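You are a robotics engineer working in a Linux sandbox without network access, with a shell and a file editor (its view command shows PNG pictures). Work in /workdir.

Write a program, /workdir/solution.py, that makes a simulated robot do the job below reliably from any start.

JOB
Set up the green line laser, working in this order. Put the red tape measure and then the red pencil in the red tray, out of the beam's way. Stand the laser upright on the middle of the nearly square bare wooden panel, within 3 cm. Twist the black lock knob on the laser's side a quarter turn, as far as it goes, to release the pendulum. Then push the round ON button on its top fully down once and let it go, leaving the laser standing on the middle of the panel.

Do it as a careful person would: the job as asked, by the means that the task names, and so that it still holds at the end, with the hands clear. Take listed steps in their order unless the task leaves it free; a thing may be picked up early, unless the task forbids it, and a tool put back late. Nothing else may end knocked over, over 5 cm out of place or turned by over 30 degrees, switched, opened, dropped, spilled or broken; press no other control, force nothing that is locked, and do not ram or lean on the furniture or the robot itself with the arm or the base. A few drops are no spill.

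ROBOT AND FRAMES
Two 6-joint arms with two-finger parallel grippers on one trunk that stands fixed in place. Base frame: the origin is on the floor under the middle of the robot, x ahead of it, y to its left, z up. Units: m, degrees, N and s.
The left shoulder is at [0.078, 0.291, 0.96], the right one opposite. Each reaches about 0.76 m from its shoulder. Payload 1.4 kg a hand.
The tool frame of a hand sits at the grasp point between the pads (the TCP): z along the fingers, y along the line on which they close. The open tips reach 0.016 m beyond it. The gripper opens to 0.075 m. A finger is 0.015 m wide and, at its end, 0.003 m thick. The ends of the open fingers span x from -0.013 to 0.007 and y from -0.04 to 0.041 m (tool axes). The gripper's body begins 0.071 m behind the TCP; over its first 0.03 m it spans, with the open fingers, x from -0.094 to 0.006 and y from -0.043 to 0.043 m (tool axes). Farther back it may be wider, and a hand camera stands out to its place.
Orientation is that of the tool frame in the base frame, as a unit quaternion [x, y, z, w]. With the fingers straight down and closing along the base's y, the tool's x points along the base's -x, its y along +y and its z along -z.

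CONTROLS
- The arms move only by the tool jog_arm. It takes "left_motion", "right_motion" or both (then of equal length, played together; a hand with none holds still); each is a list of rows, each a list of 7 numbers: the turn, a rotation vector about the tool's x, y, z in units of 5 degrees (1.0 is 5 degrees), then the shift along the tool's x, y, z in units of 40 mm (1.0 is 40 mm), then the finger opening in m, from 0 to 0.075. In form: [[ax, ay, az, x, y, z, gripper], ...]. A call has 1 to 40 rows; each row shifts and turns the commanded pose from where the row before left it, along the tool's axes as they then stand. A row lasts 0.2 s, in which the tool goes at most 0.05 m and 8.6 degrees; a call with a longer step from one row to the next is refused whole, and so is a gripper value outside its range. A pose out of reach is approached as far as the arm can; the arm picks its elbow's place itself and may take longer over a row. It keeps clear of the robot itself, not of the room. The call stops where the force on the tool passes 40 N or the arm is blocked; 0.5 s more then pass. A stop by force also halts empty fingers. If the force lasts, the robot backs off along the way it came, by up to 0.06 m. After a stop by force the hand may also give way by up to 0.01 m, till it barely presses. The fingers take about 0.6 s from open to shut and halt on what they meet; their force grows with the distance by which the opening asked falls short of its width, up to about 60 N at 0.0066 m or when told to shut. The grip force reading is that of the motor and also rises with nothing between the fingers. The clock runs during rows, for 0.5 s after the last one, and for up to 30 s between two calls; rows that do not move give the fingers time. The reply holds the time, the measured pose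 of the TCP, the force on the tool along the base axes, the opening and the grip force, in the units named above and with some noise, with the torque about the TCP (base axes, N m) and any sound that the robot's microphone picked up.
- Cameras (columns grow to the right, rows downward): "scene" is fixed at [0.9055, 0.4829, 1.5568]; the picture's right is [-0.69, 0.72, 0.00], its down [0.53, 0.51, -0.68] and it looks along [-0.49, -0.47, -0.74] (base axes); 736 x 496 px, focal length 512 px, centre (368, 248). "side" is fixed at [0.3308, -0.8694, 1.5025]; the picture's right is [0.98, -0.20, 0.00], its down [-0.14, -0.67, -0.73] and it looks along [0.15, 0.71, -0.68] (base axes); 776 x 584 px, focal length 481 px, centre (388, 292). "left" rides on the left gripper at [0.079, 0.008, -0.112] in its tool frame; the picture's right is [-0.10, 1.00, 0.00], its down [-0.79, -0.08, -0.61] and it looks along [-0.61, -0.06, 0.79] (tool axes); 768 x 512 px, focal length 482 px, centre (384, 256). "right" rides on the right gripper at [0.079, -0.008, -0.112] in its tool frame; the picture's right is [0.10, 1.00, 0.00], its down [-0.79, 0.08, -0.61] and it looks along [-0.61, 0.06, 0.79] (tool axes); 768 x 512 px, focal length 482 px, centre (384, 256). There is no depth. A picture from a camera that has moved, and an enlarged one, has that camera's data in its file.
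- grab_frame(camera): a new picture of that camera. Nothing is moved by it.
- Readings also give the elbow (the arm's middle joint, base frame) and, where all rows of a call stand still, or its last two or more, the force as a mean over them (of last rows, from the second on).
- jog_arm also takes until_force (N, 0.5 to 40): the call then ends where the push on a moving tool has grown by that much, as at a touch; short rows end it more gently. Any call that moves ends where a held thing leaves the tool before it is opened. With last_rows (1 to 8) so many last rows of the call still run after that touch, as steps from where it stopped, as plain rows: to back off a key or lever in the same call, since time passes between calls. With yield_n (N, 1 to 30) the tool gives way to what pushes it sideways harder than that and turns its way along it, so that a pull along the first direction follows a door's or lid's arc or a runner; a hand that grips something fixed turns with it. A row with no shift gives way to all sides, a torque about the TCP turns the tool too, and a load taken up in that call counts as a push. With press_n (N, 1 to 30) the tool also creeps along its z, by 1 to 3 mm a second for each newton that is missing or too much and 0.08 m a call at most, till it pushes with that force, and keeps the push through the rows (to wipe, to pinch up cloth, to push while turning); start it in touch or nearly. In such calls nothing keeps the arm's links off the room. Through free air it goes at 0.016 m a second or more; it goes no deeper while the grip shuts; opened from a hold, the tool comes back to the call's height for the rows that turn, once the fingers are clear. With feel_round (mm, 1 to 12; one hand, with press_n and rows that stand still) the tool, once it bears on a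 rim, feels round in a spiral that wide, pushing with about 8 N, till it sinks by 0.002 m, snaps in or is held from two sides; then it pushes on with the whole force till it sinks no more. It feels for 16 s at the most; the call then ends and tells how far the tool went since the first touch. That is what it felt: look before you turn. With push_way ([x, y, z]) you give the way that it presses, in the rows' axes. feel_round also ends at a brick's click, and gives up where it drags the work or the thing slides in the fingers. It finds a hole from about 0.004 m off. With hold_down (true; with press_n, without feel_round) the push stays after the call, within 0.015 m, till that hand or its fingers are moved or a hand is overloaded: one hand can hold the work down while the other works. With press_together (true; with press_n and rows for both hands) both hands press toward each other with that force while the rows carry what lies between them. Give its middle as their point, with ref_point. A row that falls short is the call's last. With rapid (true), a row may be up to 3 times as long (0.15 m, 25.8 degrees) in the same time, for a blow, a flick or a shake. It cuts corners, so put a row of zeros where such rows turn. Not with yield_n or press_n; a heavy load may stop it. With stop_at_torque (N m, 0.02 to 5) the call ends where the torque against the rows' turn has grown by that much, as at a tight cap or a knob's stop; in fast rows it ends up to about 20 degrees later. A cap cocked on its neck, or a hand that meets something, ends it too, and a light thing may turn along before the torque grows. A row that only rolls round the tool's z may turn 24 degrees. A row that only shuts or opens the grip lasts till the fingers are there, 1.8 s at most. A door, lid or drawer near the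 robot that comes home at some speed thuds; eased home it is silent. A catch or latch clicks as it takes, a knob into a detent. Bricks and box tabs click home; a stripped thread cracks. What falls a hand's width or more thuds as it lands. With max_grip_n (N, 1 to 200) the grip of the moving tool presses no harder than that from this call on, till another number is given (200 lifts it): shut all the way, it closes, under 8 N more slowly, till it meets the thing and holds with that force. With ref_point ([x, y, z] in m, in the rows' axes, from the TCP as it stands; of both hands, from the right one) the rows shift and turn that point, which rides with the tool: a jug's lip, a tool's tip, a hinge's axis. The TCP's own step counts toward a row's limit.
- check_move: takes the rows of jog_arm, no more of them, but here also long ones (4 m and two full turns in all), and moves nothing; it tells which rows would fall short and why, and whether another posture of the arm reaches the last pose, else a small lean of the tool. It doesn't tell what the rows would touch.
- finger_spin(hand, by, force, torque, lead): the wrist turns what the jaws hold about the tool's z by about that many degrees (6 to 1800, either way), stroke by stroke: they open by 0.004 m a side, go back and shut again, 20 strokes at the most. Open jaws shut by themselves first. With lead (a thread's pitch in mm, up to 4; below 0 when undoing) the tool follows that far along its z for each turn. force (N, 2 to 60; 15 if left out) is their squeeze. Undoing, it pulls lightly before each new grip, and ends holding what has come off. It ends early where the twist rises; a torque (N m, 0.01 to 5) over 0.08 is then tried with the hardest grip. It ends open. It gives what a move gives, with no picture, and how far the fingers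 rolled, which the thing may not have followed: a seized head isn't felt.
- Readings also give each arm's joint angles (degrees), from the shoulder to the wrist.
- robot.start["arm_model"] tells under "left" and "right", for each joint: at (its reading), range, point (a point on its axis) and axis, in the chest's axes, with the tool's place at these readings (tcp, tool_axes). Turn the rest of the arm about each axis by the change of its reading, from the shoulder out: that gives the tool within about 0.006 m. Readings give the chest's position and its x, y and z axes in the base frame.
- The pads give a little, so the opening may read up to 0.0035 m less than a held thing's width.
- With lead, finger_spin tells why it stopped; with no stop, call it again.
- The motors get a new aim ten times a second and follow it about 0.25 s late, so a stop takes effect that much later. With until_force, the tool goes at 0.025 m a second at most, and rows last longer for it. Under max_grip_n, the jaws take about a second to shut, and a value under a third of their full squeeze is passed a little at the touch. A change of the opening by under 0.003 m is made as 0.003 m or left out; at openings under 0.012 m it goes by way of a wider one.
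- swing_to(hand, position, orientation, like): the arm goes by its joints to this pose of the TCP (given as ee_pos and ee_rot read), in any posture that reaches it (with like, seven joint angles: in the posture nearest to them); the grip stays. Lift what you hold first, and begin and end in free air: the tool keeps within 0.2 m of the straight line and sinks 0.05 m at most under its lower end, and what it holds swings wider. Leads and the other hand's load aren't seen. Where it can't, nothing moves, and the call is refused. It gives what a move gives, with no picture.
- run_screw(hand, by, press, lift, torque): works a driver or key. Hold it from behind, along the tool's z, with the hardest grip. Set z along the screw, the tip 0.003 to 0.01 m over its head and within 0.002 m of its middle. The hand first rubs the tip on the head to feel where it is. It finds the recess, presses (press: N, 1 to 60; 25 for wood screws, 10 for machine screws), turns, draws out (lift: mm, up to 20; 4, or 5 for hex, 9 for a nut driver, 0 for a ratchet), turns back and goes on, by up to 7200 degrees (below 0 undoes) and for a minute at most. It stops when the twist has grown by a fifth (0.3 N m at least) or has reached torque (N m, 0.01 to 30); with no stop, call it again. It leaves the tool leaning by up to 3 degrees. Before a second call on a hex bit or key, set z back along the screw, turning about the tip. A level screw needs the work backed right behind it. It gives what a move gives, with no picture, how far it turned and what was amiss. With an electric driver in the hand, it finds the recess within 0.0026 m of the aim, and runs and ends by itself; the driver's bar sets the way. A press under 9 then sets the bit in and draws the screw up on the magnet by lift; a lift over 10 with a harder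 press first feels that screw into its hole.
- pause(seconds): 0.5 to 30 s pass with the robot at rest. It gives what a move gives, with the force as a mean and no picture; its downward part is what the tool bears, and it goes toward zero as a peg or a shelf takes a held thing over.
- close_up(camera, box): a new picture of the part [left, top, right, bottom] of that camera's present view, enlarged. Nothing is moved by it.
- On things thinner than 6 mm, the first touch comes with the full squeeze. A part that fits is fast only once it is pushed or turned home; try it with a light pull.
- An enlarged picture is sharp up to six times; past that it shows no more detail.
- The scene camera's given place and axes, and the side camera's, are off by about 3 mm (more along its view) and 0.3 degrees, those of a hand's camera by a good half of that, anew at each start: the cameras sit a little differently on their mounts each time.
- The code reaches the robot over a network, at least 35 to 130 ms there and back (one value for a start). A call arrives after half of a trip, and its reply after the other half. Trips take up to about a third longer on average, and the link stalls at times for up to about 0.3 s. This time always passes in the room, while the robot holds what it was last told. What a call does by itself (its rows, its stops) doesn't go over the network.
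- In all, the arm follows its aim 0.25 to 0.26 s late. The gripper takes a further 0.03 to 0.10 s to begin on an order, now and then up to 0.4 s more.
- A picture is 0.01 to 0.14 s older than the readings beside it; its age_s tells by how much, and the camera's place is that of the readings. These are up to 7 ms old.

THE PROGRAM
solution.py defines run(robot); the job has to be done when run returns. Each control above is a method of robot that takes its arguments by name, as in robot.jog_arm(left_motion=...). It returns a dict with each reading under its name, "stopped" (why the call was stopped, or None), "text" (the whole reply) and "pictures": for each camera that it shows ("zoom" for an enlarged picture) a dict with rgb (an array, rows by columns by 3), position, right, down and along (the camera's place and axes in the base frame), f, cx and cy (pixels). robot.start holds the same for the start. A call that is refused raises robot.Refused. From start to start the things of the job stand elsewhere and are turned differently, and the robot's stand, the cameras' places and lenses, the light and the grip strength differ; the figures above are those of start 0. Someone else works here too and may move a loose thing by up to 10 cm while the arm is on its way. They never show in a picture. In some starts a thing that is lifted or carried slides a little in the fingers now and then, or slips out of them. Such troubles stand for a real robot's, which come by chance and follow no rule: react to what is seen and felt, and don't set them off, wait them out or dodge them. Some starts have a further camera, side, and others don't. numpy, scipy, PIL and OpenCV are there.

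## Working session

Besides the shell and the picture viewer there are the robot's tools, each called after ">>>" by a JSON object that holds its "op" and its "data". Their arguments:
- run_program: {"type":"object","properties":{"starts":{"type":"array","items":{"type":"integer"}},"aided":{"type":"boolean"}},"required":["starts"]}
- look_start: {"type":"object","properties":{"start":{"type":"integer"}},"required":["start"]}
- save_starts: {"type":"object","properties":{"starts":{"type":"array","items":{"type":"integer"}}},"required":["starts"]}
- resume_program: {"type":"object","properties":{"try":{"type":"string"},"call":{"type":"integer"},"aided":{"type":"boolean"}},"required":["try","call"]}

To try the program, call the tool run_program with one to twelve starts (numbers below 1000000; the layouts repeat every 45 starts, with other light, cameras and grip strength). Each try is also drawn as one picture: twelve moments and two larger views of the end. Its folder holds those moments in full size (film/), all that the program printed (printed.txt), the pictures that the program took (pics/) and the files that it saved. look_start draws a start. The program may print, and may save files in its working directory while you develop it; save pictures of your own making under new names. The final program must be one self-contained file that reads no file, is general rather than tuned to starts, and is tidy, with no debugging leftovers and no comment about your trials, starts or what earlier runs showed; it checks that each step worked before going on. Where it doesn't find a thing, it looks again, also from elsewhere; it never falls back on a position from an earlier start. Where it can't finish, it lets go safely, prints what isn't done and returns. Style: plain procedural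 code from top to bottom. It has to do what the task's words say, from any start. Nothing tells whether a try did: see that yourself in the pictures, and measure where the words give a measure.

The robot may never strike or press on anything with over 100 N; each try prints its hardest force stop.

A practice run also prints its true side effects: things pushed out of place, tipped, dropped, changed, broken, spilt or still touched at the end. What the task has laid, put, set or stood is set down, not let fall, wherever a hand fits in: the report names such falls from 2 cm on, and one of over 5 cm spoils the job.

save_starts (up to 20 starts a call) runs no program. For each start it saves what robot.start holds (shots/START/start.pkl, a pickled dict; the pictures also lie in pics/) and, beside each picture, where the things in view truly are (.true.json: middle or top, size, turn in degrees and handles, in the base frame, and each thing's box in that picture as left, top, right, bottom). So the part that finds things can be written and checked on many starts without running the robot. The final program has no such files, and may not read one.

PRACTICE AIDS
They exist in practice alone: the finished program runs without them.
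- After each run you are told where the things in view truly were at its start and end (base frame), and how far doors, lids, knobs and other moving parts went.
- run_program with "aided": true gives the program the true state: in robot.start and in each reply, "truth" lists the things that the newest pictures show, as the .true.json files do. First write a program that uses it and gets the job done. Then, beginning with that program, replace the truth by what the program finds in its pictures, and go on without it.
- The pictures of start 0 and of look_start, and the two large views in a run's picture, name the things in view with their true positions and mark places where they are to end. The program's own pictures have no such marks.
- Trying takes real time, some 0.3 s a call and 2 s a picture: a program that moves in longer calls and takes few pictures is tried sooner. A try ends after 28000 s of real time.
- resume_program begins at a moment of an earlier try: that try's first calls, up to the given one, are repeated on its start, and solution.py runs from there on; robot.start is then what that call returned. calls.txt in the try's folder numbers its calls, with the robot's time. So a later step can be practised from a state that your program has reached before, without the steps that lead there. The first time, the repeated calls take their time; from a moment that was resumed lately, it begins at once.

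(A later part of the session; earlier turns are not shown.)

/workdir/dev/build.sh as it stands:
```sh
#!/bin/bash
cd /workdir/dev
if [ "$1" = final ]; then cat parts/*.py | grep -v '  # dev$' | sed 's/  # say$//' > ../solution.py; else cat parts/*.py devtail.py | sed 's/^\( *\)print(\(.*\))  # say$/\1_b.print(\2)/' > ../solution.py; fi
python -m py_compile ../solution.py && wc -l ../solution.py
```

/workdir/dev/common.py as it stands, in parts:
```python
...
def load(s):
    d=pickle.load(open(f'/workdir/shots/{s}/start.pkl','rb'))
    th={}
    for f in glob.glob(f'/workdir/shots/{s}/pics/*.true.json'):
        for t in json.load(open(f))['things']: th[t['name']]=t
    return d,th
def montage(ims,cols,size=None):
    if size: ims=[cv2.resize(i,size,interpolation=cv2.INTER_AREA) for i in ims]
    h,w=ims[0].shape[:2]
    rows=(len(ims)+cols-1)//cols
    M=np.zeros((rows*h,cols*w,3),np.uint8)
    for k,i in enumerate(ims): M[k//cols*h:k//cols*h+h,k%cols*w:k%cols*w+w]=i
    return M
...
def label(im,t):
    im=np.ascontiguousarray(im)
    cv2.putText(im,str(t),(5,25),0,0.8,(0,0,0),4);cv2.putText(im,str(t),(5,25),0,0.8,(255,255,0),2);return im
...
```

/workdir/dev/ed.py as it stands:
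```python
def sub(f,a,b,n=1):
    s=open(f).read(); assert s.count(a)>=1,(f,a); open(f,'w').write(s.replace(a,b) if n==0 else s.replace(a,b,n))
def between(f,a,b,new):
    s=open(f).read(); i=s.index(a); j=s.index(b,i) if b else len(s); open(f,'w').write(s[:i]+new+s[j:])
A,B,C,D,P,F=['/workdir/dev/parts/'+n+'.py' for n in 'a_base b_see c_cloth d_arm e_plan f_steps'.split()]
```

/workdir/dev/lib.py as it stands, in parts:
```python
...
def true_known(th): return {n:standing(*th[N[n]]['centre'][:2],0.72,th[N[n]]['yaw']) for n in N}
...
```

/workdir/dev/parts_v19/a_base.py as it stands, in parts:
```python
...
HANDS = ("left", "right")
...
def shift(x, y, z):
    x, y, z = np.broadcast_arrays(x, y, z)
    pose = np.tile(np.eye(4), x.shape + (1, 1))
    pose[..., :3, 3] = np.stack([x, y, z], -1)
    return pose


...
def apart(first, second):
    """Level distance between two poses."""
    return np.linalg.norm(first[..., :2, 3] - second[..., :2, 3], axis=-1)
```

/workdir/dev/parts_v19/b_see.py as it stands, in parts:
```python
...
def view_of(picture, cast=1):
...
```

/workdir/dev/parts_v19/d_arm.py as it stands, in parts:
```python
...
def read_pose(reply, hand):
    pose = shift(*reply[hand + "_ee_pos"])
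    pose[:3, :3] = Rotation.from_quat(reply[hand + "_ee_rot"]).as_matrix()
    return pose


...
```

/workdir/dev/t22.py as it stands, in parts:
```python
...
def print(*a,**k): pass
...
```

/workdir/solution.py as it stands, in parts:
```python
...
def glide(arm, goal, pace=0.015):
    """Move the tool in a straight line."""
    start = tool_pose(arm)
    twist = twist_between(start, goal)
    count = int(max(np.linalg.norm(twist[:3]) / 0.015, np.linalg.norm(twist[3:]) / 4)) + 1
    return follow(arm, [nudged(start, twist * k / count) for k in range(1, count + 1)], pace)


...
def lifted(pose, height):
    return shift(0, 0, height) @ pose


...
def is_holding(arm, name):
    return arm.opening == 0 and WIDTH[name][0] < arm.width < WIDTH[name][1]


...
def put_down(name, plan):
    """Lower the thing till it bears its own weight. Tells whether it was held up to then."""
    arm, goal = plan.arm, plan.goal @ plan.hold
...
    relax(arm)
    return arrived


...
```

```bash
cd /workdir/dev; export OMP_NUM_THREADS=1; python an.py 34 | cut -c1-170; python - <<'E'
from ed import *
sub(F,'''    arrived = glide(arm, lifted(goal, 0.012), 0.01) and glide(arm, lifted(goal, -0.004), 0.004) and is_holding(arm, name)
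''','''    lowered = glide(arm, lifted(goal, 0.012), 0.01) and glide(arm, lifted(goal, -0.004), 0.004)
    arrived = lowered and is_holding(arm, name)
''')
E
cp -r parts parts_v19; ./build.sh final; awk 'length>120' ../solution.py; grep -n 'dev\|_state\|open(\|pickle\|truth' ../solution.py; sed -n '/^def carry(/,/^def shove/p' ../solution.py; tail -30 ../solution.py
```

```text
== 034_start117
   [63] confirm pencil f2368 0.18 [0.2 0.7 0. 1.2] [ 0.2511 -0.4184] 0.72 -47.2
   [84] down [ 0.1 -0.7 8. -0.2 -0.1 -0.3] [-0.4, 4.2, 6.9] 0.0108
   [90] miss [ 2.1 -1.1 -7.3 1.2 -0.5 0.1] 34
   [101] miss [ 2.1 0. 5.3 -0.5 0.3 0.2] 36
   [111] hold 0.49 [-1. 1.1 1.3 1.3 0.8 0.6] 0.0698
   tar7.4/3.0 per4.9/1.4 r0.79 c225 lar3.3/0.3 c5 twl2.1 -45 45 c5 prr0.0 pT/-4.4 p1/-4.8 c6
== 034_start162
   [7] confirm panel f3072 0.38 [-0.8 -2.6 -0.2 -0.6] [0.1456 0.9065] 0.7247 120.9
   [48] miss [-5.4 4.6 1. 0.3 0.9 0.5] 85
   [96] down [-0.7 -0. 9.7 -0.1 0.1 -0.1] [-1.0, 4.9, 9.0] 0.011
   [111] miss [-1.9 2. 2.6 -1.5 -0.3 -0.2] 96
   [163] miss [ 3.5 0.5 -3.9 0.6 0. 0.2] 67
   [180] miss [ 0.4 5.6 2. 0.4 -0.2 -0.1] 33
   side tar6.6/3.4 per5.9/1.5 r0.84 c222 lar3.7/0.3 c6 twl1.6 -44 45 c5 prr0.0 pT/-4.4 p1/-4.7 c5
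== 034_start353
   [55] STOP stopped in row 9 (right hand): the held thing left the tool; the commanded pose is now the measured one False [0.3, 0.1, -0.1] [ 17. 25. 119
   [59] confirm tape f482 0.84 [-11.4 -1.3 -54. 9.6] [ 0.4049 -0.179 ] 0.7223 -23.0
   [123] miss [ 1.9 5. -0.4 0.2 -0.7 0.4] 109
   tar1.2/0.6 tar0.9/0.3 per0.6/0.4 r1.00 c276 lal1.2/0.8 c4 twl0.1 -44 45 c4 prl1.5 pT/-2.2 p1/-2.7 c3
== 034_start354
   [50] confirm tape f482 0.0 [-0. 0. 0. 0.] [ 0.6341 -0.2834] 0.72 -48.0
   [52] failure noted
   [54] confirm tape f3210 0.57 [-47. 21.9 0. -2.3] [ 0.5871 -0.2616] 0.7227 -50.2
   tar1.2/0.7 tar1.3/0.7 per0.8/0.4 r1.00 c208 lal0.6/0.4 c2 twl0.1 -45 45 c2 prr1.5 pT/-2.5 p1/-2.7 c2
== 034_start355
   tar1.1/0.4 per1.2/0.5 r1.00 c361 lal2.6/0.3 c7 twr1.8 -45 46 c7 prl0.1 pT/-3.5 p1/-4.0 c7
== 034_start356
   [92] miss [-2.8 5.2 -0.8 0.6 0.5 0. ] 60
   side tar0.2/0.1 per2.7/0.5 r1.00 c242 lal0.5/0.5 c3 twl0.0 -44 45 c1 prl2.0 pT/-3.0 p1/-3.1 c1
== 034_start357
   [64] miss [ 1.8 3.9 -3.4 0.2 -0.2 -0.2] 24
   [72] confirm pencil f482 0.0 [0. 0. 0. 0.] [ 0.4033 -0.1901] 0.72 -0.2
   [72] confirm pencil f482 0.0 [0. 0. 0. 0.] [ 0.3133 -0.1898] 0.72 -0.2
   [72] confirm pencil f482 0.0 [0. 0. 0. 0.] [ 0.3533 -0.19 ] 0.72 -0.2
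   [72] confirm pencil f482 0.0 [-0. 0. 0. 0.] [ 0.4533 -0.1903] 0.72 -0.2
   [72] confirm pencil f482 0.0 [0. 0. 0. 0.] [ 0.4933 -0.1905] 0.72 -0.2
   [74] failure noted
   [76] confirm pencil f2969 0.0 [ 0. -0. 0. 0.] [ 0.4033 -0.1901] 0.72 -0.2
   [103] miss [ 0.3 6.3 -2.3 0.2 0.1 -0.4] 20
   [167] confirm laser f482 0.59 [-0. -0.2 -0. 0.1] [ 0.4593 -0.0212] 0.7377 -120.5
   [179] confirm laser f482 0.61 [-2.4 1.8 1.1 -0.4] [ 0.4568 -0.0194] 0.7388 -120.8
   tar0.6/0.5 per1.4/1.0 per1.6/0.2 r1.00 c272 lal1.3/0.3 c2 twl0.6 -45 46 c5 prr0.4 pT/-3.5 p1/-4.4 c5
== 034_start358
   [62] down [ 6.9 -2.5 10.5 -0.7 -1.6 0. ] [-5.2, 1.9, 5.0] 0.0672
   [117] hold 0.96 [ 1.7 -3.6 2.5 -0.7 -0.3 0.3] 0.0697
   [173] miss [ 4.2 4.8 0.6 0.6 0.3 -0.8] 52
   side tar0.8/0.3 per0.6/0.4 r1.00 c238 lal0.9/0.6 c4 twl0.1 -45 45 c6 prr0.6 pT/-3.6 p1/-4.2 c6
== 034_start359
   [46] confirm tape f482 0.0 [-0. 0. 0. 0.] [ 0.4833 -0.2305] 0.72 -18.6
   [48] failure noted
   [50] confirm tape f2412 0.0 [ 0. -0. 0. 0.] [ 0.4833 -0.2305] 0.72 -18.6
   [80] confirm pencil f2412 0.18 [ 0. -0.1 0. 0. ] [ 0.4959 -0.1412] 0.72 161.9
   [96] width pencil 0.0107 [-4.1 1.3 -1.3]
   [176] turned [-2.4 -5.7 4.8 0.2 -0.4 -0.8] 0.0077 [-5.4, 2.1, 6.1] [-0.13, 0.59, -0.2]
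   tar0.8/0.2 tar1.1/0.6 per0.8/0.4 r1.00 c246 lal0.4/0.2 c3 twl0.1 -45 45 c6 prl1.1 pT/-2.7 p1/-3.1 c6
== 034_start360
   [107] confirm laser f482 0.56 [-2.1 1.1 -1.4 -0.1] [0.5577 0.3054] 0.7212 57.6
   [169] BLOCKED [14.3 9.4 2.8]
   side tar0.2/0.1 per0.9/0.3 r1.00 c245 lal3.2/0.4 c3 lar1.2/0.9 c5 twr0.2 -45 45 c6 prl1.2 pT/-1.1 p1/-1.5 c6
1515 ../solution.py
def carry(job, name, plan):
    """Lift the held thing and carry it to above its goal. Tells whether it is there and still well held."""
    arm = plan.arm
    path = carry_path(job, name, job.known[name] @ plan.aim @ np.linalg.inv(plan.hold), plan.goal, plan.route)
    top = path[0] @ plan.hold
    low = lifted(top, 0.6 * (tool_pose(arm) - top)[2, 3])
    if not follow(arm, [low, top], 0.008) or not check_hold(job, name, plan):
        return False
    for _ in range(3):
        if not convey(job, name, plan, path):
            return False
        if not has_moved(job, DESTINATION[name]):
            break
        _, _, plan.goal, plan.route = best_route(job, arm, name, path[-1:], plan.hold[None], np.zeros(1),
                                                 *plan.goals_for(job, name))
        path = carry_path(job, name, path[-1], plan.goal, plan.route)
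    settle(arm, path[-1] @ plan.hold, 0.003)
    return is_holding(arm, name)


def put_down(name, plan):
    """Lower the thing till it bears its own weight. Tells whether it was held up to then."""
    arm, goal = plan.arm, plan.goal @ plan.hold
    lowered = glide(arm, lifted(goal, 0.012), 0.01) and glide(arm, lifted(goal, -0.004), 0.004)
    arrived = lowered and is_holding(arm, name)
    relax(arm)
    return arrived


def shove(job, name):
            lower_to_rest(arm)
            set_fingers(arm, min(arm.width + 0.02, OPEN))
            back_out(arm, 0.06)
    park(job)


def run(robot):
    pictures = robot.start["pictures"]
    job = SimpleNamespace(robot=robot, known={}, cloth=None, shoves=dict.fromkeys(SHOVES, 2),
                          arms={hand: new_arm(robot, hand) for hand in HANDS},
                          casts={camera: cast_of(picture) for camera, picture in pictures.items()},
                          cameras={camera: np.zeros(3) for camera in ("scene", "side") if camera in pictures})
    to_do = ["tape measure in the tray", "pencil in the tray", "laser on the panel", "knob twisted",
             "button pushed", "laser left on the middle of the panel"]
    try:
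        get_bearings(job)
        stow(job, "tape")
        to_do.pop(0)
        stow(job, "pencil")
        to_do.pop(0)
        stand_laser(job, CENTRED, for_twist=True)
        to_do.pop(0)
        free_pendulum(job)
        to_do.pop(0)
        switch_on(job)
        to_do.pop(0)
        stand_laser(job, NEARLY_CENTRED)
    except (GiveUp, robot.Refused) as trouble:
        print(f"Stopped, as {trouble}. Not done: {', '.join(to_do)}.")
        let_go(job)
```

>>> {"op": "run_program", "data": {"starts": [400,401,402,403,404,405,406,407,408,409,410,411]}}

```text
start 400: the program ran to its end; ended at 290 s after 224 calls; force stops 0; side effects: none; picture: runs/035_start400/film.png
truly, at the start (base frame, m): tape measure middle [0.411, -0.273, 0.737], turned -45.0 degrees; coffee pod tray middle [0.469, -0.503, 0.745], turned 6.0 degrees; carpenter's pencil middle [0.554, -0.093, 0.724], turned 86.0 degrees; line laser middle [0.449, 0.348, 0.77], turned 10.0 degrees; bare wood panel middle [0.406, -0.01, 0.729], turned 7.0 degrees; laser pendulum lock middle [0.459, 0.294, 0.778], turned to 0.0 degrees (shut 0.0, open 90.0); line laser power button middle [0.447, 0.363, 0.822], slid to -0.0 (shut 0.0, open 0.004); cordless orbital sander switch middle [0.64, 0.16, 0.786], turned to -0.0 degrees (shut 0.0, open 50.0)
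truly, at the end (base frame, m): tape measure middle [0.529, -0.473, 0.741], turned -69.0 degrees; coffee pod tray middle [0.469, -0.503, 0.745], turned 6.0 degrees; carpenter's pencil middle [0.479, -0.534, 0.728], turned -9.0 degrees; line laser middle [0.409, -0.006, 0.788], turned -30.0 degrees; bare wood panel middle [0.406, -0.01, 0.729], turned 7.0 degrees; laser pendulum lock middle [0.382, -0.053, 0.796], turned to 90.0 degrees (shut 0.0, open 90.0); line laser power button middle [0.416, 0.007, 0.84], slid to -0.0 (shut 0.0, open 0.004)
truly, parts that move: laser pendulum lock turns from 0 (shut) to 90 (open) degrees: 0 at the start, 0 to 90 on the way, 90 at the end; line laser power button slides from 0 (shut) to 4 (open) mm: -0 at the start, -0 to 4 on the way, -0 at the end; cordless orbital sander switch turns from 0 (shut) to 50 (open) degrees: -0 at the start, -0 to -0 on the way, -0 at the end; cordless orbital sander dust fan turns from 0 (shut) to 360 (open) degrees: 0 at the start, 0 to 0 on the way, 0 at the end; drywall screw slides from 0 (shut) to 21 (open) mm: 0 at the start, 0 to 21 on the way, 21 at the end; battery pack test button slides from 0 (shut) to 4 (open) mm: -0 at the start, -0 to -0 on the way, -0 at the end; battery pack release latch turns from 0 (shut) to 14 (open) degrees: -0 at the start, -0 to -0 on the way, -0 at the end; cordless drill driver trigger slides from 0 (shut) to 8 (open) mm: -0 at the start, -0 to -0 on the way, -0 at the end

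start 401: the program ran to its end; ended at 257 s after 196 calls; force stops 0; side effects: none; picture: runs/035_start401/film.png
truly, at the start (base frame, m): tape measure middle [0.472, -0.189, 0.737], turned 95.0 degrees; coffee pod tray middle [0.611, -0.406, 0.745], turned -91.0 degrees; carpenter's pencil middle [0.617, -0.223, 0.724], turned -171.0 degrees; line laser middle [0.476, 0.32, 0.77], turned -147.0 degrees; bare wood panel middle [0.586, 0.103, 0.729], turned 59.0 degrees; laser pendulum lock middle [0.446, 0.365, 0.778], turned to 0.0 degrees (shut 0.0, open 90.0); line laser power button middle [0.484, 0.307, 0.822], slid to -0.0 (shut 0.0, open 0.004)
truly, at the end (base frame, m): tape measure middle [0.581, -0.362, 0.741], turned 89.0 degrees; coffee pod tray middle [0.611, -0.406, 0.745], turned -91.0 degrees; carpenter's pencil middle [0.604, -0.464, 0.728], turned 149.0 degrees; line laser middle [0.586, 0.105, 0.788], turned -113.0 degrees; bare wood panel middle [0.586, 0.103, 0.729], turned 59.0 degrees; laser pendulum lock middle [0.536, 0.126, 0.796], turned to 90.0 degrees (shut 0.0, open 90.0); line laser power button middle [0.6, 0.099, 0.84], slid to -0.0 (shut 0.0, open 0.004)
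truly, parts that move: laser pendulum lock turns from 0 (shut) to 90 (open) degrees: 0 at the start, 0 to 90 on the way, 90 at the end; line laser power button slides from 0 (shut) to 4 (open) mm: -0 at the start, -0 to 4 on the way, -0 at the end; cordless orbital sander switch turns from 0 (shut) to 50 (open) degrees: -0 at the start, -0 to -0 on the way, -0 at the end; cordless orbital sander dust fan turns from 0 (shut) to 360 (open) degrees: 0 at the start, 0 to 0 on the way, 0 at the end; battery pack test button slides from 0 (shut) to 4 (open) mm: -0 at the start, -0 to -0 on the way, -0 at the end; drywall screw slides from 0 (shut) to 21 (open) mm: 0 at the start, 0 to 21 on the way, 0 at the end; battery pack release latch turns from 0 (shut) to 14 (open) degrees: -0 at the start, -0 to -0 on the way, -0 at the end; cordless drill driver trigger slides from 0 (shut) to 8 (open) mm: -0 at the start, -0 to -0 on the way, -0 at the end

start 402: the program ran to its end; ended at 275 s after 217 calls; force stops 0; side effects: none; picture: runs/035_start402/film.png
truly, at the start (base frame, m): tape measure middle [0.5, -0.387, 0.737], turned -180.0 degrees; coffee pod tray middle [0.477, -0.587, 0.745], turned -109.0 degrees; carpenter's pencil middle [0.404, -0.196, 0.724], turned 0.0 degrees; line laser middle [0.4, 0.241, 0.77], turned -25.0 degrees; bare wood panel middle [0.453, -0.027, 0.729], turned -53.0 degrees; laser pendulum lock middle [0.378, 0.192, 0.778], turned to 0.0 degrees (shut 0.0, open 90.0); line laser power button middle [0.406, 0.254, 0.822], slid to -0.0 (shut 0.0, open 0.004); drywall screw middle [0.675, -0.19, 0.78], slid to 0.0 (shut 0.0, open 0.021); drywall screw middle [0.675, -0.11, 0.78], slid to 0.0 (shut 0.0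, open 0.021); cordless orbital sander switch middle [0.64, 0.11, 0.786], turned to -0.0 degrees (shut 0.0, open 50.0); drywall screw middle [0.675, -0.27, 0.78], slid to 0.0 (shut 0.0, open 0.021)
truly, at the end (base frame, m): tape measure middle [0.458, -0.538, 0.741], turned 176.0 degrees; coffee pod tray middle [0.477, -0.587, 0.745], turned -109.0 degrees; carpenter's pencil middle [0.48, -0.601, 0.728], turned 26.0 degrees; line laser middle [0.451, -0.023, 0.788], turned -121.0 degrees; bare wood panel middle [0.453, -0.027, 0.729], turned -53.0 degrees; laser pendulum lock middle [0.404, 0.005, 0.796], turned to 90.0 degrees (shut 0.0, open 90.0); line laser power button middle [0.464, -0.03, 0.84], slid to -0.0 (shut 0.0, open 0.004)
truly, parts that move: laser pendulum lock turns from 0 (shut) to 90 (open) degrees: 0 at the start, 0 to 90 on the way, 90 at the end; line laser power button slides from 0 (shut) to 4 (open) mm: -0 at the start, -0 to 4 on the way, -0 at the end; drywall screw slides from 0 (shut) to 21 (open) mm: 0 at the start, 0 to 21 on the way, 0 at the end; cordless orbital sander switch turns from 0 (shut) to 50 (open) degrees: -0 at the start, -0 to -0 on the way, -0 at the end; cordless orbital sander dust fan turns from 0 (shut) to 360 (open) degrees: 0 at the start, 0 to 0 on the way, 0 at the end; battery pack test button slides from 0 (shut) to 4 (open) mm: -0 at the start, -0 to -0 on the way, -0 at the end; battery pack release latch turns from 0 (shut) to 14 (open) degrees: -0 at the start, -0 to -0 on the way, -0 at the end; cordless drill driver trigger slides from 0 (shut) to 8 (open) mm: -0 at the start, -0 to -0 on the way, -0 at the end

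start 403: the program ran to its end; ended at 261 s after 208 calls; force stops 0; side effects: none; picture: runs/035_start403/film.png
truly, at the start (base frame, m): tape measure middle [0.507, -0.32, 0.737], turned 165.0 degrees; coffee pod tray middle [0.515, -0.503, 0.745], turned -178.0 degrees; carpenter's pencil middle [0.457, -0.196, 0.724], turned -3.0 degrees; line laser middle [0.597, 0.179, 0.77], turned -155.0 degrees; bare wood panel middle [0.485, -0.029, 0.729], turned 4.0 degrees; laser pendulum lock middle [0.574, 0.228, 0.778], turned to 0.0 degrees (shut 0.0, open 90.0); line laser power button middle [0.603, 0.165, 0.822], slid to -0.0 (shut 0.0, open 0.004); cordless orbital sander switch middle [0.69, 0.11, 0.786], turned to -0.0 degrees (shut 0.0, open 50.0)
truly, at the end (base frame, m): tape measure middle [0.551, -0.464, 0.741], turned 108.0 degrees; coffee pod tray middle [0.515, -0.503, 0.745], turned -178.0 degrees; carpenter's pencil middle [0.524, -0.551, 0.728], turned -13.0 degrees; line laser middle [0.488, -0.027, 0.788], turned -128.0 degrees; bare wood panel middle [0.485, -0.029, 0.729], turned 4.0 degrees; laser pendulum lock middle [0.445, 0.007, 0.796], turned to 90.0 degrees (shut 0.0, open 90.0); line laser power button middle [0.499, -0.036, 0.84], slid to -0.0 (shut 0.0, open 0.004)
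truly, parts that move: laser pendulum lock turns from 0 (shut) to 90 (open) degrees: 0 at the start, 0 to 90 on the way, 90 at the end; line laser power button slides from 0 (shut) to 4 (open) mm: -0 at the start, -0 to 4 on the way, -0 at the end; cordless orbital sander switch turns from 0 (shut) to 50 (open) degrees: -0 at the start, -0 to -0 on the way, -0 at the end; cordless orbital sander dust fan turns from 0 (shut) to 360 (open) degrees: 0 at the start, 0 to 0 on the way, 0 at the end; drywall screw slides from 0 (shut) to 21 (open) mm: 0 at the start, 0 to 21 on the way, 21 at the end; battery pack test button slides from 0 (shut) to 4 (open) mm: -0 at the start, -0 to -0 on the way, -0 at the end; battery pack release latch turns from 0 (shut) to 14 (open) degrees: -0 at the start, -0 to -0 on the way, -0 at the end; cordless drill driver trigger slides from 0 (shut) to 8 (open) mm: -0 at the start, -0 to -0 on the way, -0 at the end

start 404: the program ran to its end; ended at 259 s after 207 calls; force stops 0; side effects: none; picture: runs/035_start404/film.png
truly, at the start (base frame, m): tape measure middle [0.48, -0.23, 0.737], turned 162.0 degrees; coffee pod tray middle [0.495, -0.422, 0.745], turned 177.0 degrees; carpenter's pencil middle [0.488, -0.14, 0.724], turned 162.0 degrees; line laser middle [0.485, 0.296, 0.77], turned -70.0 degrees; bare wood panel middle [0.528, 0.048, 0.729], turned 69.0 degrees; laser pendulum lock middle [0.434, 0.277, 0.778], turned to 0.0 degrees (shut 0.0, open 90.0); line laser power button middle [0.499, 0.301, 0.822], slid to -0.0 (shut 0.0, open 0.004); cordless orbital sander switch middle [0.69, 0.16, 0.786], turned to -0.0 degrees (shut 0.0, open 50.0)
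truly, at the end (base frame, m): tape measure middle [0.536, -0.387, 0.741], turned 163.0 degrees; coffee pod tray middle [0.494, -0.425, 0.745], turned 177.0 degrees; carpenter's pencil middle [0.486, -0.46, 0.728], turned 162.0 degrees; line laser middle [0.53, 0.051, 0.788], turned -121.0 degrees; bare wood panel middle [0.528, 0.048, 0.729], turned 69.0 degrees; laser pendulum lock middle [0.484, 0.079, 0.796], turned to 90.0 degrees (shut 0.0, open 90.0); line laser power button middle [0.543, 0.043, 0.84], slid to -0.0 (shut 0.0, open 0.004)
truly, parts that move: laser pendulum lock turns from 0 (shut) to 90 (open) degrees: 0 at the start, 0 to 90 on the way, 90 at the end; line laser power button slides from 0 (shut) to 4 (open) mm: -0 at the start, -0 to 4 on the way, -0 at the end; cordless orbital sander switch turns from 0 (shut) to 50 (open) degrees: -0 at the start, -0 to -0 on the way, -0 at the end; cordless orbital sander dust fan turns from 0 (shut) to 360 (open) degrees: 0 at the start, 0 to 0 on the way, 0 at the end; drywall screw slides from 0 (shut) to 21 (open) mm: 0 at the start, 0 to 21 on the way, 0 at the end; battery pack test button slides from 0 (shut) to 4 (open) mm: -0 at the start, -0 to -0 on the way, -0 at the end; battery pack release latch turns from 0 (shut) to 14 (open) degrees: -0 at the start, -0 to -0 on the way, -0 at the end; cordless drill driver trigger slides from 0 (shut) to 8 (open) mm: -0 at the start, -0 to -0 on the way, -0 at the end

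start 405: the program ran to its end; ended at 325 s after 245 calls; force stops 0; side effects: none; picture: runs/035_start405/film.png
truly, at the start (base frame, m): tape measure middle [0.527, -0.222, 0.737], turned 4.0 degrees; coffee pod tray middle [0.531, -0.45, 0.745], turned 104.0 degrees; carpenter's pencil middle [0.518, -0.14, 0.724], turned 180.0 degrees; line laser middle [0.559, 0.309, 0.77], turned 58.0 degrees; bare wood panel middle [0.533, 0.065, 0.729], turned -90.0 degrees; laser pendulum lock middle [0.605, 0.28, 0.778], turned to 0.0 degrees (shut 0.0, open 90.0); line laser power button middle [0.546, 0.317, 0.822], slid to -0.0 (shut 0.0, open 0.004); cordless orbital sander switch middle [0.69, 0.16, 0.786], turned to -0.0 degrees (shut 0.0, open 50.0)
truly, at the end (base frame, m): tape measure middle [0.574, -0.484, 0.741], turned 0.0 degrees; coffee pod tray middle [0.53, -0.45, 0.745], turned 105.0 degrees; carpenter's pencil middle [0.485, -0.453, 0.728], turned 105.0 degrees; line laser middle [0.534, 0.068, 0.788], turned -68.0 degrees; bare wood panel middle [0.533, 0.065, 0.729], turned -90.0 degrees; line laser power button middle [0.547, 0.074, 0.84], slid to -0.0 (shut 0.0, open 0.004)
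truly, parts that move: laser pendulum lock turns from 0 (shut) to 90 (open) degrees: 0 at the start, 0 to 90 on the way, 90 at the end; line laser power button slides from 0 (shut) to 4 (open) mm: -0 at the start, -0 to 4 on the way, -0 at the end; cordless orbital sander switch turns from 0 (shut) to 50 (open) degrees: -0 at the start, -0 to -0 on the way, -0 at the end; cordless orbital sander dust fan turns from 0 (shut) to 360 (open) degrees: 0 at the start, 0 to 0 on the way, 0 at the end; drywall screw slides from 0 (shut) to 21 (open) mm: 0 at the start, 0 to 21 on the way, 0 at the end; battery pack test button slides from 0 (shut) to 4 (open) mm: -0 at the start, -0 to -0 on the way, -0 at the end; battery pack release latch turns from 0 (shut) to 14 (open) degrees: -0 at the start, -0 to -0 on the way, -0 at the end; cordless drill driver trigger slides from 0 (shut) to 8 (open) mm: -0 at the start, -0 to -0 on the way, -0 at the end

start 406: the program ran to its end; ended at 270 s after 208 calls; force stops 0; side effects: none; picture: runs/035_start406/film.png
truly, at the start (base frame, m): tape measure middle [0.543, -0.268, 0.737], turned 102.0 degrees; coffee pod tray middle [0.459, -0.46, 0.745], turned -88.0 degrees; carpenter's pencil middle [0.435, -0.076, 0.724], turned -169.0 degrees; line laser middle [0.527, 0.297, 0.77], turned 104.0 degrees; bare wood panel middle [0.49, 0.06, 0.729], turned 180.0 degrees; laser pendulum lock middle [0.58, 0.31, 0.778], turned to 0.0 degrees (shut 0.0, open 90.0); line laser power button middle [0.513, 0.293, 0.822], slid to -0.0 (shut 0.0, open 0.004); cordless orbital sander switch middle [0.64, 0.21, 0.786], turned to -0.0 degrees (shut 0.0, open 50.0); cordless orbital sander dust fan middle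 [0.69, 0.21, 0.742], turned to 0.0 degrees (shut 0.0, open 360.0); cordless orbital sander middle [0.721, 0.21, 0.779], turned -90.0 degrees; battery pack test button middle [0.634, -0.36, 0.738], slid to -0.0 (shut 0.0, open 0.004)
truly, at the end (base frame, m): tape measure middle [0.496, -0.494, 0.741], turned 93.0 degrees; coffee pod tray middle [0.458, -0.46, 0.745], turned -88.0 degrees; carpenter's pencil middle [0.413, -0.448, 0.728], turned 93.0 degrees; line laser middle [0.489, 0.063, 0.788], turned -38.0 degrees; bare wood panel middle [0.49, 0.06, 0.729], turned 180.0 degrees; laser pendulum lock middle [0.456, 0.02, 0.796], turned to 90.0 degrees (shut 0.0, open 90.0); line laser power button middle [0.499, 0.074, 0.84], slid to -0.0 (shut 0.0, open 0.004)
truly, parts that move: laser pendulum lock turns from 0 (shut) to 90 (open) degrees: 0 at the start, 0 to 90 on the way, 90 at the end; line laser power button slides from 0 (shut) to 4 (open) mm: -0 at the start, -0 to 4 on the way, -0 at the end; cordless orbital sander switch turns from 0 (shut) to 50 (open) degrees: -0 at the start, -0 to -0 on the way, -0 at the end; cordless orbital sander dust fan turns from 0 (shut) to 360 (open) degrees: 0 at the start, 0 to 0 on the way, 0 at the end; battery pack test button slides from 0 (shut) to 4 (open) mm: -0 at the start, -0 to -0 on the way, -0 at the end; drywall screw slides from 0 (shut) to 21 (open) mm: 0 at the start, 0 to 21 on the way, 0 at the end; battery pack release latch turns from 0 (shut) to 14 (open) degrees: -0 at the start, -0 to -0 on the way, -0 at the end; cordless drill driver trigger slides from 0 (shut) to 8 (open) mm: -0 at the start, -0 to -0 on the way, -0 at the end

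start 407: the program ran to its end; ended at 305 s after 245 calls; force stops 0; side effects: none; picture: runs/035_start407/film.png
truly, at the start (base frame, m): tape measure middle [0.432, -0.211, 0.737], turned 146.0 degrees; coffee pod tray middle [0.538, -0.427, 0.745], turned 180.0 degrees; carpenter's pencil middle [0.528, -0.108, 0.724], turned -166.0 degrees; line laser middle [0.592, 0.297, 0.77], turned -20.0 degrees; bare wood panel middle [0.503, 0.056, 0.729], turned 164.0 degrees; laser pendulum lock middle [0.574, 0.246, 0.778], turned to 0.0 degrees (shut 0.0, open 90.0); line laser power button middle [0.597, 0.311, 0.822], slid to -0.0 (shut 0.0, open 0.004)
truly, at the end (base frame, m): tape measure middle [0.597, -0.45, 0.741], turned 165.0 degrees; coffee pod tray middle [0.539, -0.428, 0.745], turned 180.0 degrees; carpenter's pencil middle [0.511, -0.436, 0.728], turned -135.0 degrees; line laser middle [0.502, 0.056, 0.788], turned -62.0 degrees; bare wood panel middle [0.503, 0.056, 0.729], turned 164.0 degrees; laser pendulum lock middle [0.455, 0.031, 0.796], turned to 90.0 degrees (shut 0.0, open 90.0); line laser power button middle [0.516, 0.063, 0.84], slid to -0.0 (shut 0.0, open 0.004)
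truly, parts that move: laser pendulum lock turns from 0 (shut) to 90 (open) degrees: 0 at the start, 0 to 90 on the way, 90 at the end; line laser power button slides from 0 (shut) to 4 (open) mm: -0 at the start, -0 to 4 on the way, -0 at the end; cordless orbital sander switch turns from 0 (shut) to 50 (open) degrees: -0 at the start, -0 to -0 on the way, -0 at the end; cordless orbital sander dust fan turns from 0 (shut) to 360 (open) degrees: 0 at the start, 0 to 0 on the way, 0 at the end; drywall screw slides from 0 (shut) to 21 (open) mm: 0 at the start, 0 to 21 on the way, 0 at the end; battery pack test button slides from 0 (shut) to 4 (open) mm: -0 at the start, -0 to -0 on the way, -0 at the end; battery pack release latch turns from 0 (shut) to 14 (open) degrees: -0 at the start, -0 to -0 on the way, -0 at the end; cordless drill driver trigger slides from 0 (shut) to 8 (open) mm: -0 at the start, -0 to -0 on the way, -0 at the end

start 408: the program ran to its end; ended at 353 s after 269 calls; force stops 0; side effects: none; picture: runs/035_start408/film.png
truly, at the start (base frame, m): tape measure middle [0.444, -0.167, 0.737], turned 66.0 degrees; coffee pod tray middle [0.524, -0.485, 0.745], turned -107.0 degrees; carpenter's pencil middle [0.579, -0.18, 0.724], turned -90.0 degrees; line laser middle [0.456, 0.372, 0.77], turned 62.0 degrees; bare wood panel middle [0.533, 0.075, 0.729], turned -10.0 degrees; laser pendulum lock middle [0.504, 0.346, 0.778], turned to 0.0 degrees (shut 0.0, open 90.0); line laser power button middle [0.443, 0.379, 0.822], slid to -0.0 (shut 0.0, open 0.004)
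truly, at the end (base frame, m): tape measure middle [0.568, -0.454, 0.741], turned 89.0 degrees; coffee pod tray middle [0.524, -0.485, 0.745], turned -107.0 degrees; carpenter's pencil middle [0.482, -0.482, 0.728], turned -107.0 degrees; line laser middle [0.53, 0.076, 0.788], turned -66.0 degrees; bare wood panel middle [0.533, 0.075, 0.729], turned -10.0 degrees; laser pendulum lock middle [0.481, 0.054, 0.796], turned to 90.0 degrees (shut 0.0, open 90.0); line laser power button middle [0.544, 0.082, 0.84], slid to -0.0 (shut 0.0, open 0.004)
truly, parts that move: laser pendulum lock turns from 0 (shut) to 90 (open) degrees: 0 at the start, 0 to 90 on the way, 90 at the end; line laser power button slides from 0 (shut) to 4 (open) mm: -0 at the start, -0 to 4 on the way, -0 at the end; cordless orbital sander switch turns from 0 (shut) to 50 (open) degrees: -0 at the start, -0 to -0 on the way, -0 at the end; cordless orbital sander dust fan turns from 0 (shut) to 360 (open) degrees: 0 at the start, 0 to 0 on the way, 0 at the end; drywall screw slides from 0 (shut) to 21 (open) mm: 0 at the start, 0 to 21 on the way, 0 at the end; battery pack test button slides from 0 (shut) to 4 (open) mm: -0 at the start, -0 to -0 on the way, -0 at the end; battery pack release latch turns from 0 (shut) to 14 (open) degrees: -0 at the start, -0 to -0 on the way, -0 at the end; cordless drill driver trigger slides from 0 (shut) to 8 (open) mm: -0 at the start, -0 to -0 on the way, -0 at the end

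start 409: the program ran to its end; ended at 249 s after 199 calls; force stops 0; side effects: none; picture: runs/035_start409/film.png
truly, at the start (base frame, m): tape measure middle [0.463, -0.239, 0.737], turned 118.0 degrees; coffee pod tray middle [0.494, -0.504, 0.745], turned 125.0 degrees; carpenter's pencil middle [0.608, -0.236, 0.724], turned -114.0 degrees; line laser middle [0.613, 0.19, 0.77], turned -125.0 degrees; bare wood panel middle [0.467, 0.009, 0.729], turned 7.0 degrees; laser pendulum lock middle [0.569, 0.221, 0.778], turned to 0.0 degrees (shut 0.0, open 90.0); line laser power button middle [0.625, 0.181, 0.822], slid to -0.0 (shut 0.0, open 0.004); cordless orbital sander switch middle [0.69, 0.11, 0.786], turned to -0.0 degrees (shut 0.0, open 50.0)
truly, at the end (base frame, m): tape measure middle [0.496, -0.555, 0.741], turned 110.0 degrees; coffee pod tray middle [0.494, -0.504, 0.745], turned 125.0 degrees; carpenter's pencil middle [0.512, -0.478, 0.728], turned 140.0 degrees; line laser middle [0.469, 0.013, 0.788], turned -128.0 degrees; bare wood panel middle [0.467, 0.009, 0.729], turned 7.0 degrees; laser pendulum lock middle [0.426, 0.047, 0.796], turned to 90.0 degrees (shut 0.0, open 90.0); line laser power button middle [0.48, 0.004, 0.84], slid to -0.0 (shut 0.0, open 0.004)
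truly, parts that move: laser pendulum lock turns from 0 (shut) to 90 (open) degrees: 0 at the start, 0 to 90 on the way, 90 at the end; line laser power button slides from 0 (shut) to 4 (open) mm: -0 at the start, -0 to 4 on the way, -0 at the end; cordless orbital sander switch turns from 0 (shut) to 50 (open) degrees: -0 at the start, -0 to -0 on the way, -0 at the end; cordless orbital sander dust fan turns from 0 (shut) to 360 (open) degrees: 0 at the start, 0 to 0 on the way, 0 at the end; battery pack test button slides from 0 (shut) to 4 (open) mm: -0 at the start, -0 to -0 on the way, -0 at the end; battery pack release latch turns from 0 (shut) to 14 (open) degrees: -0 at the start, -0 to -0 on the way, -0 at the end; drywall screw slides from 0 (shut) to 21 (open) mm: 0 at the start, 0 to 21 on the way, 0 at the end; cordless drill driver trigger slides from 0 (shut) to 8 (open) mm: -0 at the start, -0 to -0 on the way, -0 at the end

start 410: the program ran to its end; ended at 299 s after 234 calls; force stops 0; side effects: none; picture: runs/035_start410/film.png
truly, at the start (base frame, m): tape measure middle [0.546, -0.31, 0.737], turned -3.0 degrees; coffee pod tray middle [0.48, -0.59, 0.745], turned 1.0 degrees; carpenter's pencil middle [0.49, -0.186, 0.724], turned 174.0 degrees; line laser middle [0.425, 0.22, 0.77], turned 110.0 degrees; bare wood panel middle [0.485, -0.05, 0.729], turned 81.0 degrees; laser pendulum lock middle [0.476, 0.239, 0.778], turned to 0.0 degrees (shut 0.0, open 90.0); line laser power button middle [0.411, 0.215, 0.822], slid to -0.0 (shut 0.0, open 0.004); cordless orbital sander switch middle [0.64, 0.11, 0.786], turned to -0.0 degrees (shut 0.0, open 50.0)
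truly, at the end (base frame, m): tape measure middle [0.527, -0.617, 0.741], turned -13.0 degrees; coffee pod tray middle [0.481, -0.595, 0.745], turned 1.0 degrees; carpenter's pencil middle [0.468, -0.56, 0.728], turned -179.0 degrees; line laser middle [0.487, -0.05, 0.788], turned -143.0 degrees; bare wood panel middle [0.485, -0.05, 0.729], turned 81.0 degrees; laser pendulum lock middle [0.454, -0.006, 0.796], turned to 90.0 degrees (shut 0.0, open 90.0); line laser power button middle [0.496, -0.062, 0.84], slid to -0.0 (shut 0.0, open 0.004)
truly, parts that move: laser pendulum lock turns from 0 (shut) to 90 (open) degrees: 0 at the start, 0 to 90 on the way, 90 at the end; line laser power button slides from 0 (shut) to 4 (open) mm: -0 at the start, -0 to 4 on the way, -0 at the end; cordless orbital sander switch turns from 0 (shut) to 50 (open) degrees: -0 at the start, -0 to -0 on the way, -0 at the end; cordless orbital sander dust fan turns from 0 (shut) to 360 (open) degrees: 0 at the start, 0 to 0 on the way, 0 at the end; drywall screw slides from 0 (shut) to 21 (open) mm: 0 at the start, 0 to 21 on the way, 0 at the end; battery pack test button slides from 0 (shut) to 4 (open) mm: -0 at the start, -0 to -0 on the way, -0 at the end; battery pack release latch turns from 0 (shut) to 14 (open) degrees: -0 at the start, -0 to -0 on the way, -0 at the end; cordless drill driver trigger slides from 0 (shut) to 8 (open) mm: -0 at the start, -0 to -0 on the way, -0 at the end

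start 411: the program ran to its end; ended at 256 s after 213 calls; force stops 0; side effects: none; picture: runs/035_start411/film.png
truly, at the start (base frame, m): tape measure middle [0.658, -0.255, 0.737], turned 8.0 degrees; coffee pod tray middle [0.535, -0.474, 0.745], turned -85.0 degrees; carpenter's pencil middle [0.45, -0.133, 0.724], turned 100.0 degrees; line laser middle [0.549, 0.278, 0.77], turned -176.0 degrees; bare wood panel middle [0.578, -0.01, 0.729], turned -1.0 degrees; laser pendulum lock middle [0.545, 0.332, 0.778], turned to 0.0 degrees (shut 0.0, open 90.0); line laser power button middle [0.55, 0.263, 0.822], slid to -0.0 (shut 0.0, open 0.004)
truly, at the end (base frame, m): tape measure middle [0.566, -0.541, 0.741], turned -57.0 degrees; coffee pod tray middle [0.535, -0.474, 0.745], turned -85.0 degrees; carpenter's pencil middle [0.509, -0.472, 0.728], turned 80.0 degrees; line laser middle [0.581, -0.011, 0.788], turned -123.0 degrees; bare wood panel middle [0.578, -0.01, 0.729], turned -1.0 degrees; laser pendulum lock middle [0.536, 0.018, 0.796], turned to 90.0 degrees (shut 0.0, open 90.0); line laser power button middle [0.594, -0.019, 0.84], slid to -0.0 (shut 0.0, open 0.004)
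truly, parts that move: laser pendulum lock turns from 0 (shut) to 90 (open) degrees: 0 at the start, 0 to 90 on the way, 90 at the end; line laser power button slides from 0 (shut) to 4 (open) mm: -0 at the start, -0 to 4 on the way, -0 at the end; cordless orbital sander switch turns from 0 (shut) to 50 (open) degrees: -0 at the start, -0 to -0 on the way, -0 at the end; cordless orbital sander dust fan turns from 0 (shut) to 360 (open) degrees: 0 at the start, 0 to 0 on the way, 0 at the end; battery pack test button slides from 0 (shut) to 4 (open) mm: -0 at the start, -0 to -0 on the way, -0 at the end; battery pack release latch turns from 0 (shut) to 14 (open) degrees: -0 at the start, -0 to -0 on the way, -0 at the end; drywall screw slides from 0 (shut) to 21 (open) mm: 0 at the start, 0 to 21 on the way, 21 at the end; cordless drill driver trigger slides from 0 (shut) to 8 (open) mm: -0 at the start, -0 to -0 on the way, -0 at the end
```

```bash
cd /workdir/runs; cmp 035_start400/solution.py ../solution.py && echo same; wc -c 035_*/printed.txt | tail -1; head -3 035_start400/calls.txt; cat 035_*/calls.txt | awk '{$1="";$2="";$3=""; print}' | cut -c1-80 | sort | uniq -c | sort -rn | head; ls 035_start400 035_start400/film; cd ../dev; cat > t32.py <<'E'
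import sys,glob,json,cv2,numpy as np
from lib import *
ims=[]
for d in sorted(glob.glob('../runs/%s_start*'%sys.argv[1])):
    z=sorted(glob.glob(d+'/pics/*_zoom.png'))
    im=cv2.resize(cv2.imread(z[-1]),(300,200),interpolation=cv2.INTER_AREA)
    ims.append(label(im,d[-3:]))
cv2.imwrite('z.png',montage(ims,4))
E
python t32.py 035
```

```text
same
0 total
1 2.9 s jog_arm
2 5.0 s jog_arm
3 5.1 s grab_frame
   1638    jog_arm
    602    grab_frame
    425    close_up
035_start400:
calls.txt
film
film.png
pics
printed.txt
solution.py

035_start400/film:
00_0s.png
01_7s.png
02_22s.png
03_39s.png
04_61s.png
05_78s.png
06_99s.png
07_129s.png
08_155s.png
09_186s.png
10_231s.png
11_290s.png
```

View /workdir/dev/z.png

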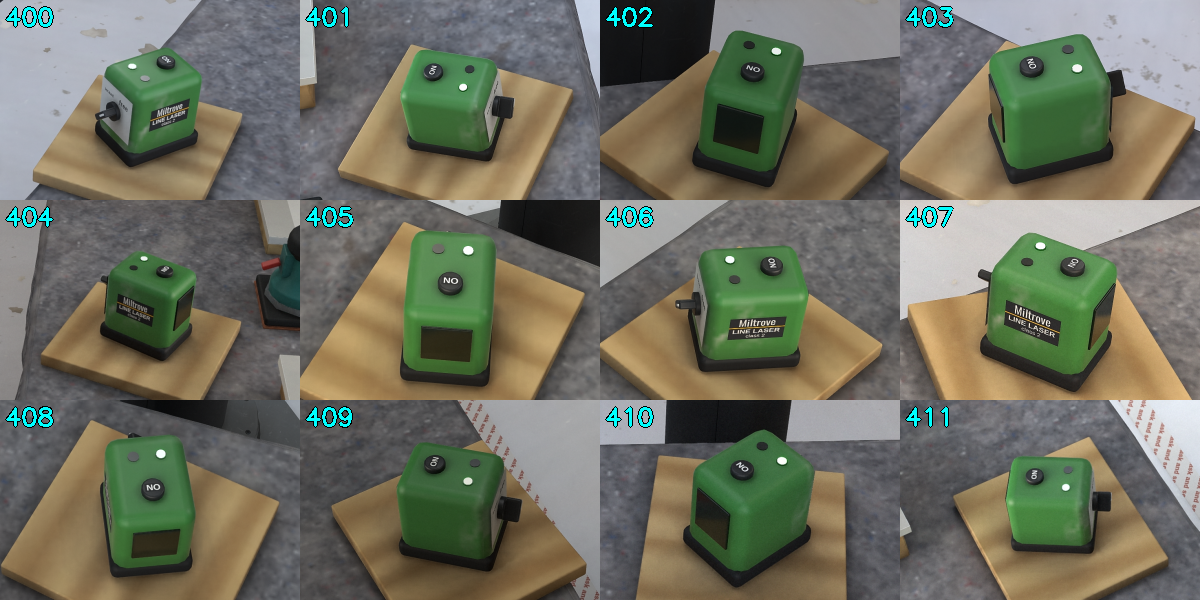

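View /workdir/runs/035_start408/film.png

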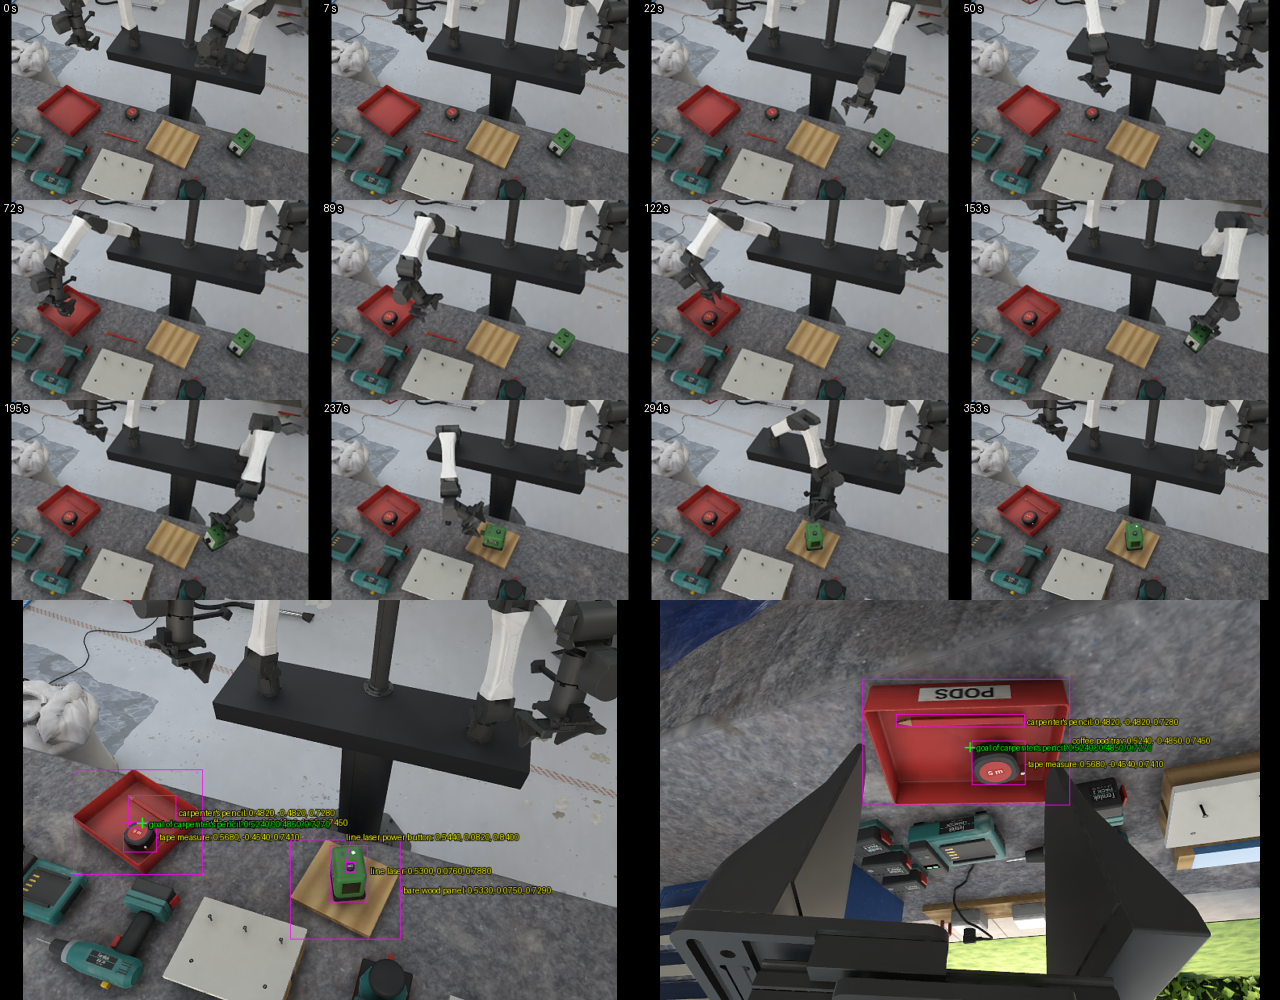

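```bash
cd /workdir/dev; export OMP_NUM_THREADS=1; cat > t33.py <<'E'
import sys,glob,json
from lib import *
for d in sorted(glob.glob('../runs/%s_start*'%sys.argv[1])):
    s=int(d.split('start')[1]); st,th=load(s%45); kn=true_known(th)
    mounts={h:np.linalg.inv(read_pose(st,h))@view_of(st['pictures'][h]).pose for h in HANDS}
    out=[];n={'left':0,'right':0};last=None
    for f in sorted(glob.glob(d+'/pics/*.json')):
        cam=f.split('_')[-1][:-5]
        if '/000_' in f: continue
        if cam not in HANDS:
            if out and out[-1]!='|': out.append('|')
            continue
        n[cam]+=1
        if n[cam]<=3: continue
        j=json.load(open(f)); P=shift(*j['position']); P[:3,:3]=np.array([j['right'],j['down'],j['along']]).T
        T=P@np.linalg.inv(mounts[cam]); near=min(kn,key=lambda k:apart(kn[k],T))
        out.append('%s%d'%({'tray':'Y','panel':'B','laser':'L','tape':'T','pencil':'P'}[near],round((T[2,3]-.72)*100)))
    print(s,' '.join(out))
E
python t33.py 035
```

```text
400 T15 T7 | T15 T8 T6 | Y9 | P15 P5 P4 | Y8 | L15 L14 L14 L9 L11 L11 L11 L11 L11 B11 B11 B11 B11 B11 B11 B11 | B12 B11 B10 B10 | B20 B18 B16 |
401 T15 T7 T6 | Y9 | P15 P5 P3 | Y8 | L15 L14 L13 L9 L10 L10 L10 L10 B10 B10 B10 B10 | B8 B8 B7 B9 | B17 B16 B15 |
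402 T16 T8 T7 | Y9 | P15 P5 P4 | Y8 | L14 | L14 L14 L13 L9 L10 L10 L10 L10 L10 L10 L10 B10 B10 B10 B10 B10 | B11 B10 B9 B10 | B20 B18 B16 |
403 T16 T7 | P15 T8 T6 | Y9 | P15 P5 P4 | Y8 | L14 L13 L11 L6 L9 L9 L9 L9 B9 B9 B9 B9 | B9 B8 B7 B9 | B19 B18 B16 |
404 T16 T7 | T15 T8 T6 | Y9 | P15 P5 P4 | Y9 | L15 L14 L13 L9 L11 L11 L11 B11 B11 B11 B11 B11 | B11 B10 B9 B11 | B20 B17 B16 |
405 T15 T8 T6 | Y9 | P16 P6 P4 | Y8 | L14 L14 L13 L8 L9 L9 L10 L9 B10 B10 B10 B10 | B15 B14 B13 B9 B10 B11 B12 | B12 B11 B10 B11 | B19 B16 B15 |
406 T15 T7 | T14 T7 T5 | Y8 | P15 P5 P3 | Y8 | L15 L15 L13 L9 L10 L10 L11 B10 B10 B10 B10 B10 | P9 P9 P8 P9 | B20 B17 B16 |
407 T15 T6 T5 | Y8 | P14 P4 P3 | Y8 | L14 L6 | L13 L6 L5 | L14 L11 L10 L6 L9 L9 L9 L9 L9 L9 L9 B9 B9 B10 B10 B10 | B9 B8 B8 B8 | B19 B16 B15 |
408 T15 T7 T6 | Y8 | P15 P4 P4 | Y8 | L14 L13 L12 L8 L10 L10 | L14 L13 L12 L8 L10 L10 L10 B10 B10 B10 B10 B10 | B14 B12 B11 B8 B9 B10 B11 | B10 B9 B9 B9 | B19 B17 B15 |
409 T15 T7 T6 | Y9 | P16 P5 P4 | Y8 | L15 L14 L13 L8 L11 L10 L11 B11 B11 B11 B11 B11 | B11 B10 B9 B11 | B19 B18 B16 |
410 T15 T7 T6 | Y8 | P15 P5 P3 | Y8 | L15 L14 L13 L10 L10 L11 L11 B11 B11 B11 B11 B11 | B15 B16 B15 B8 B10 B10 B10 B10 | B11 B10 B9 B11 | B19 B17 B16 |
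411 T14 T7 T6 | Y8 | P15 P5 P4 | Y8 | L15 L14 L14 L9 L10 L10 L11 L10 L10 L11 B11 B10 B10 B10 B10 B10 | B11 B10 B9 B10 | B18 B16 B15 |
```

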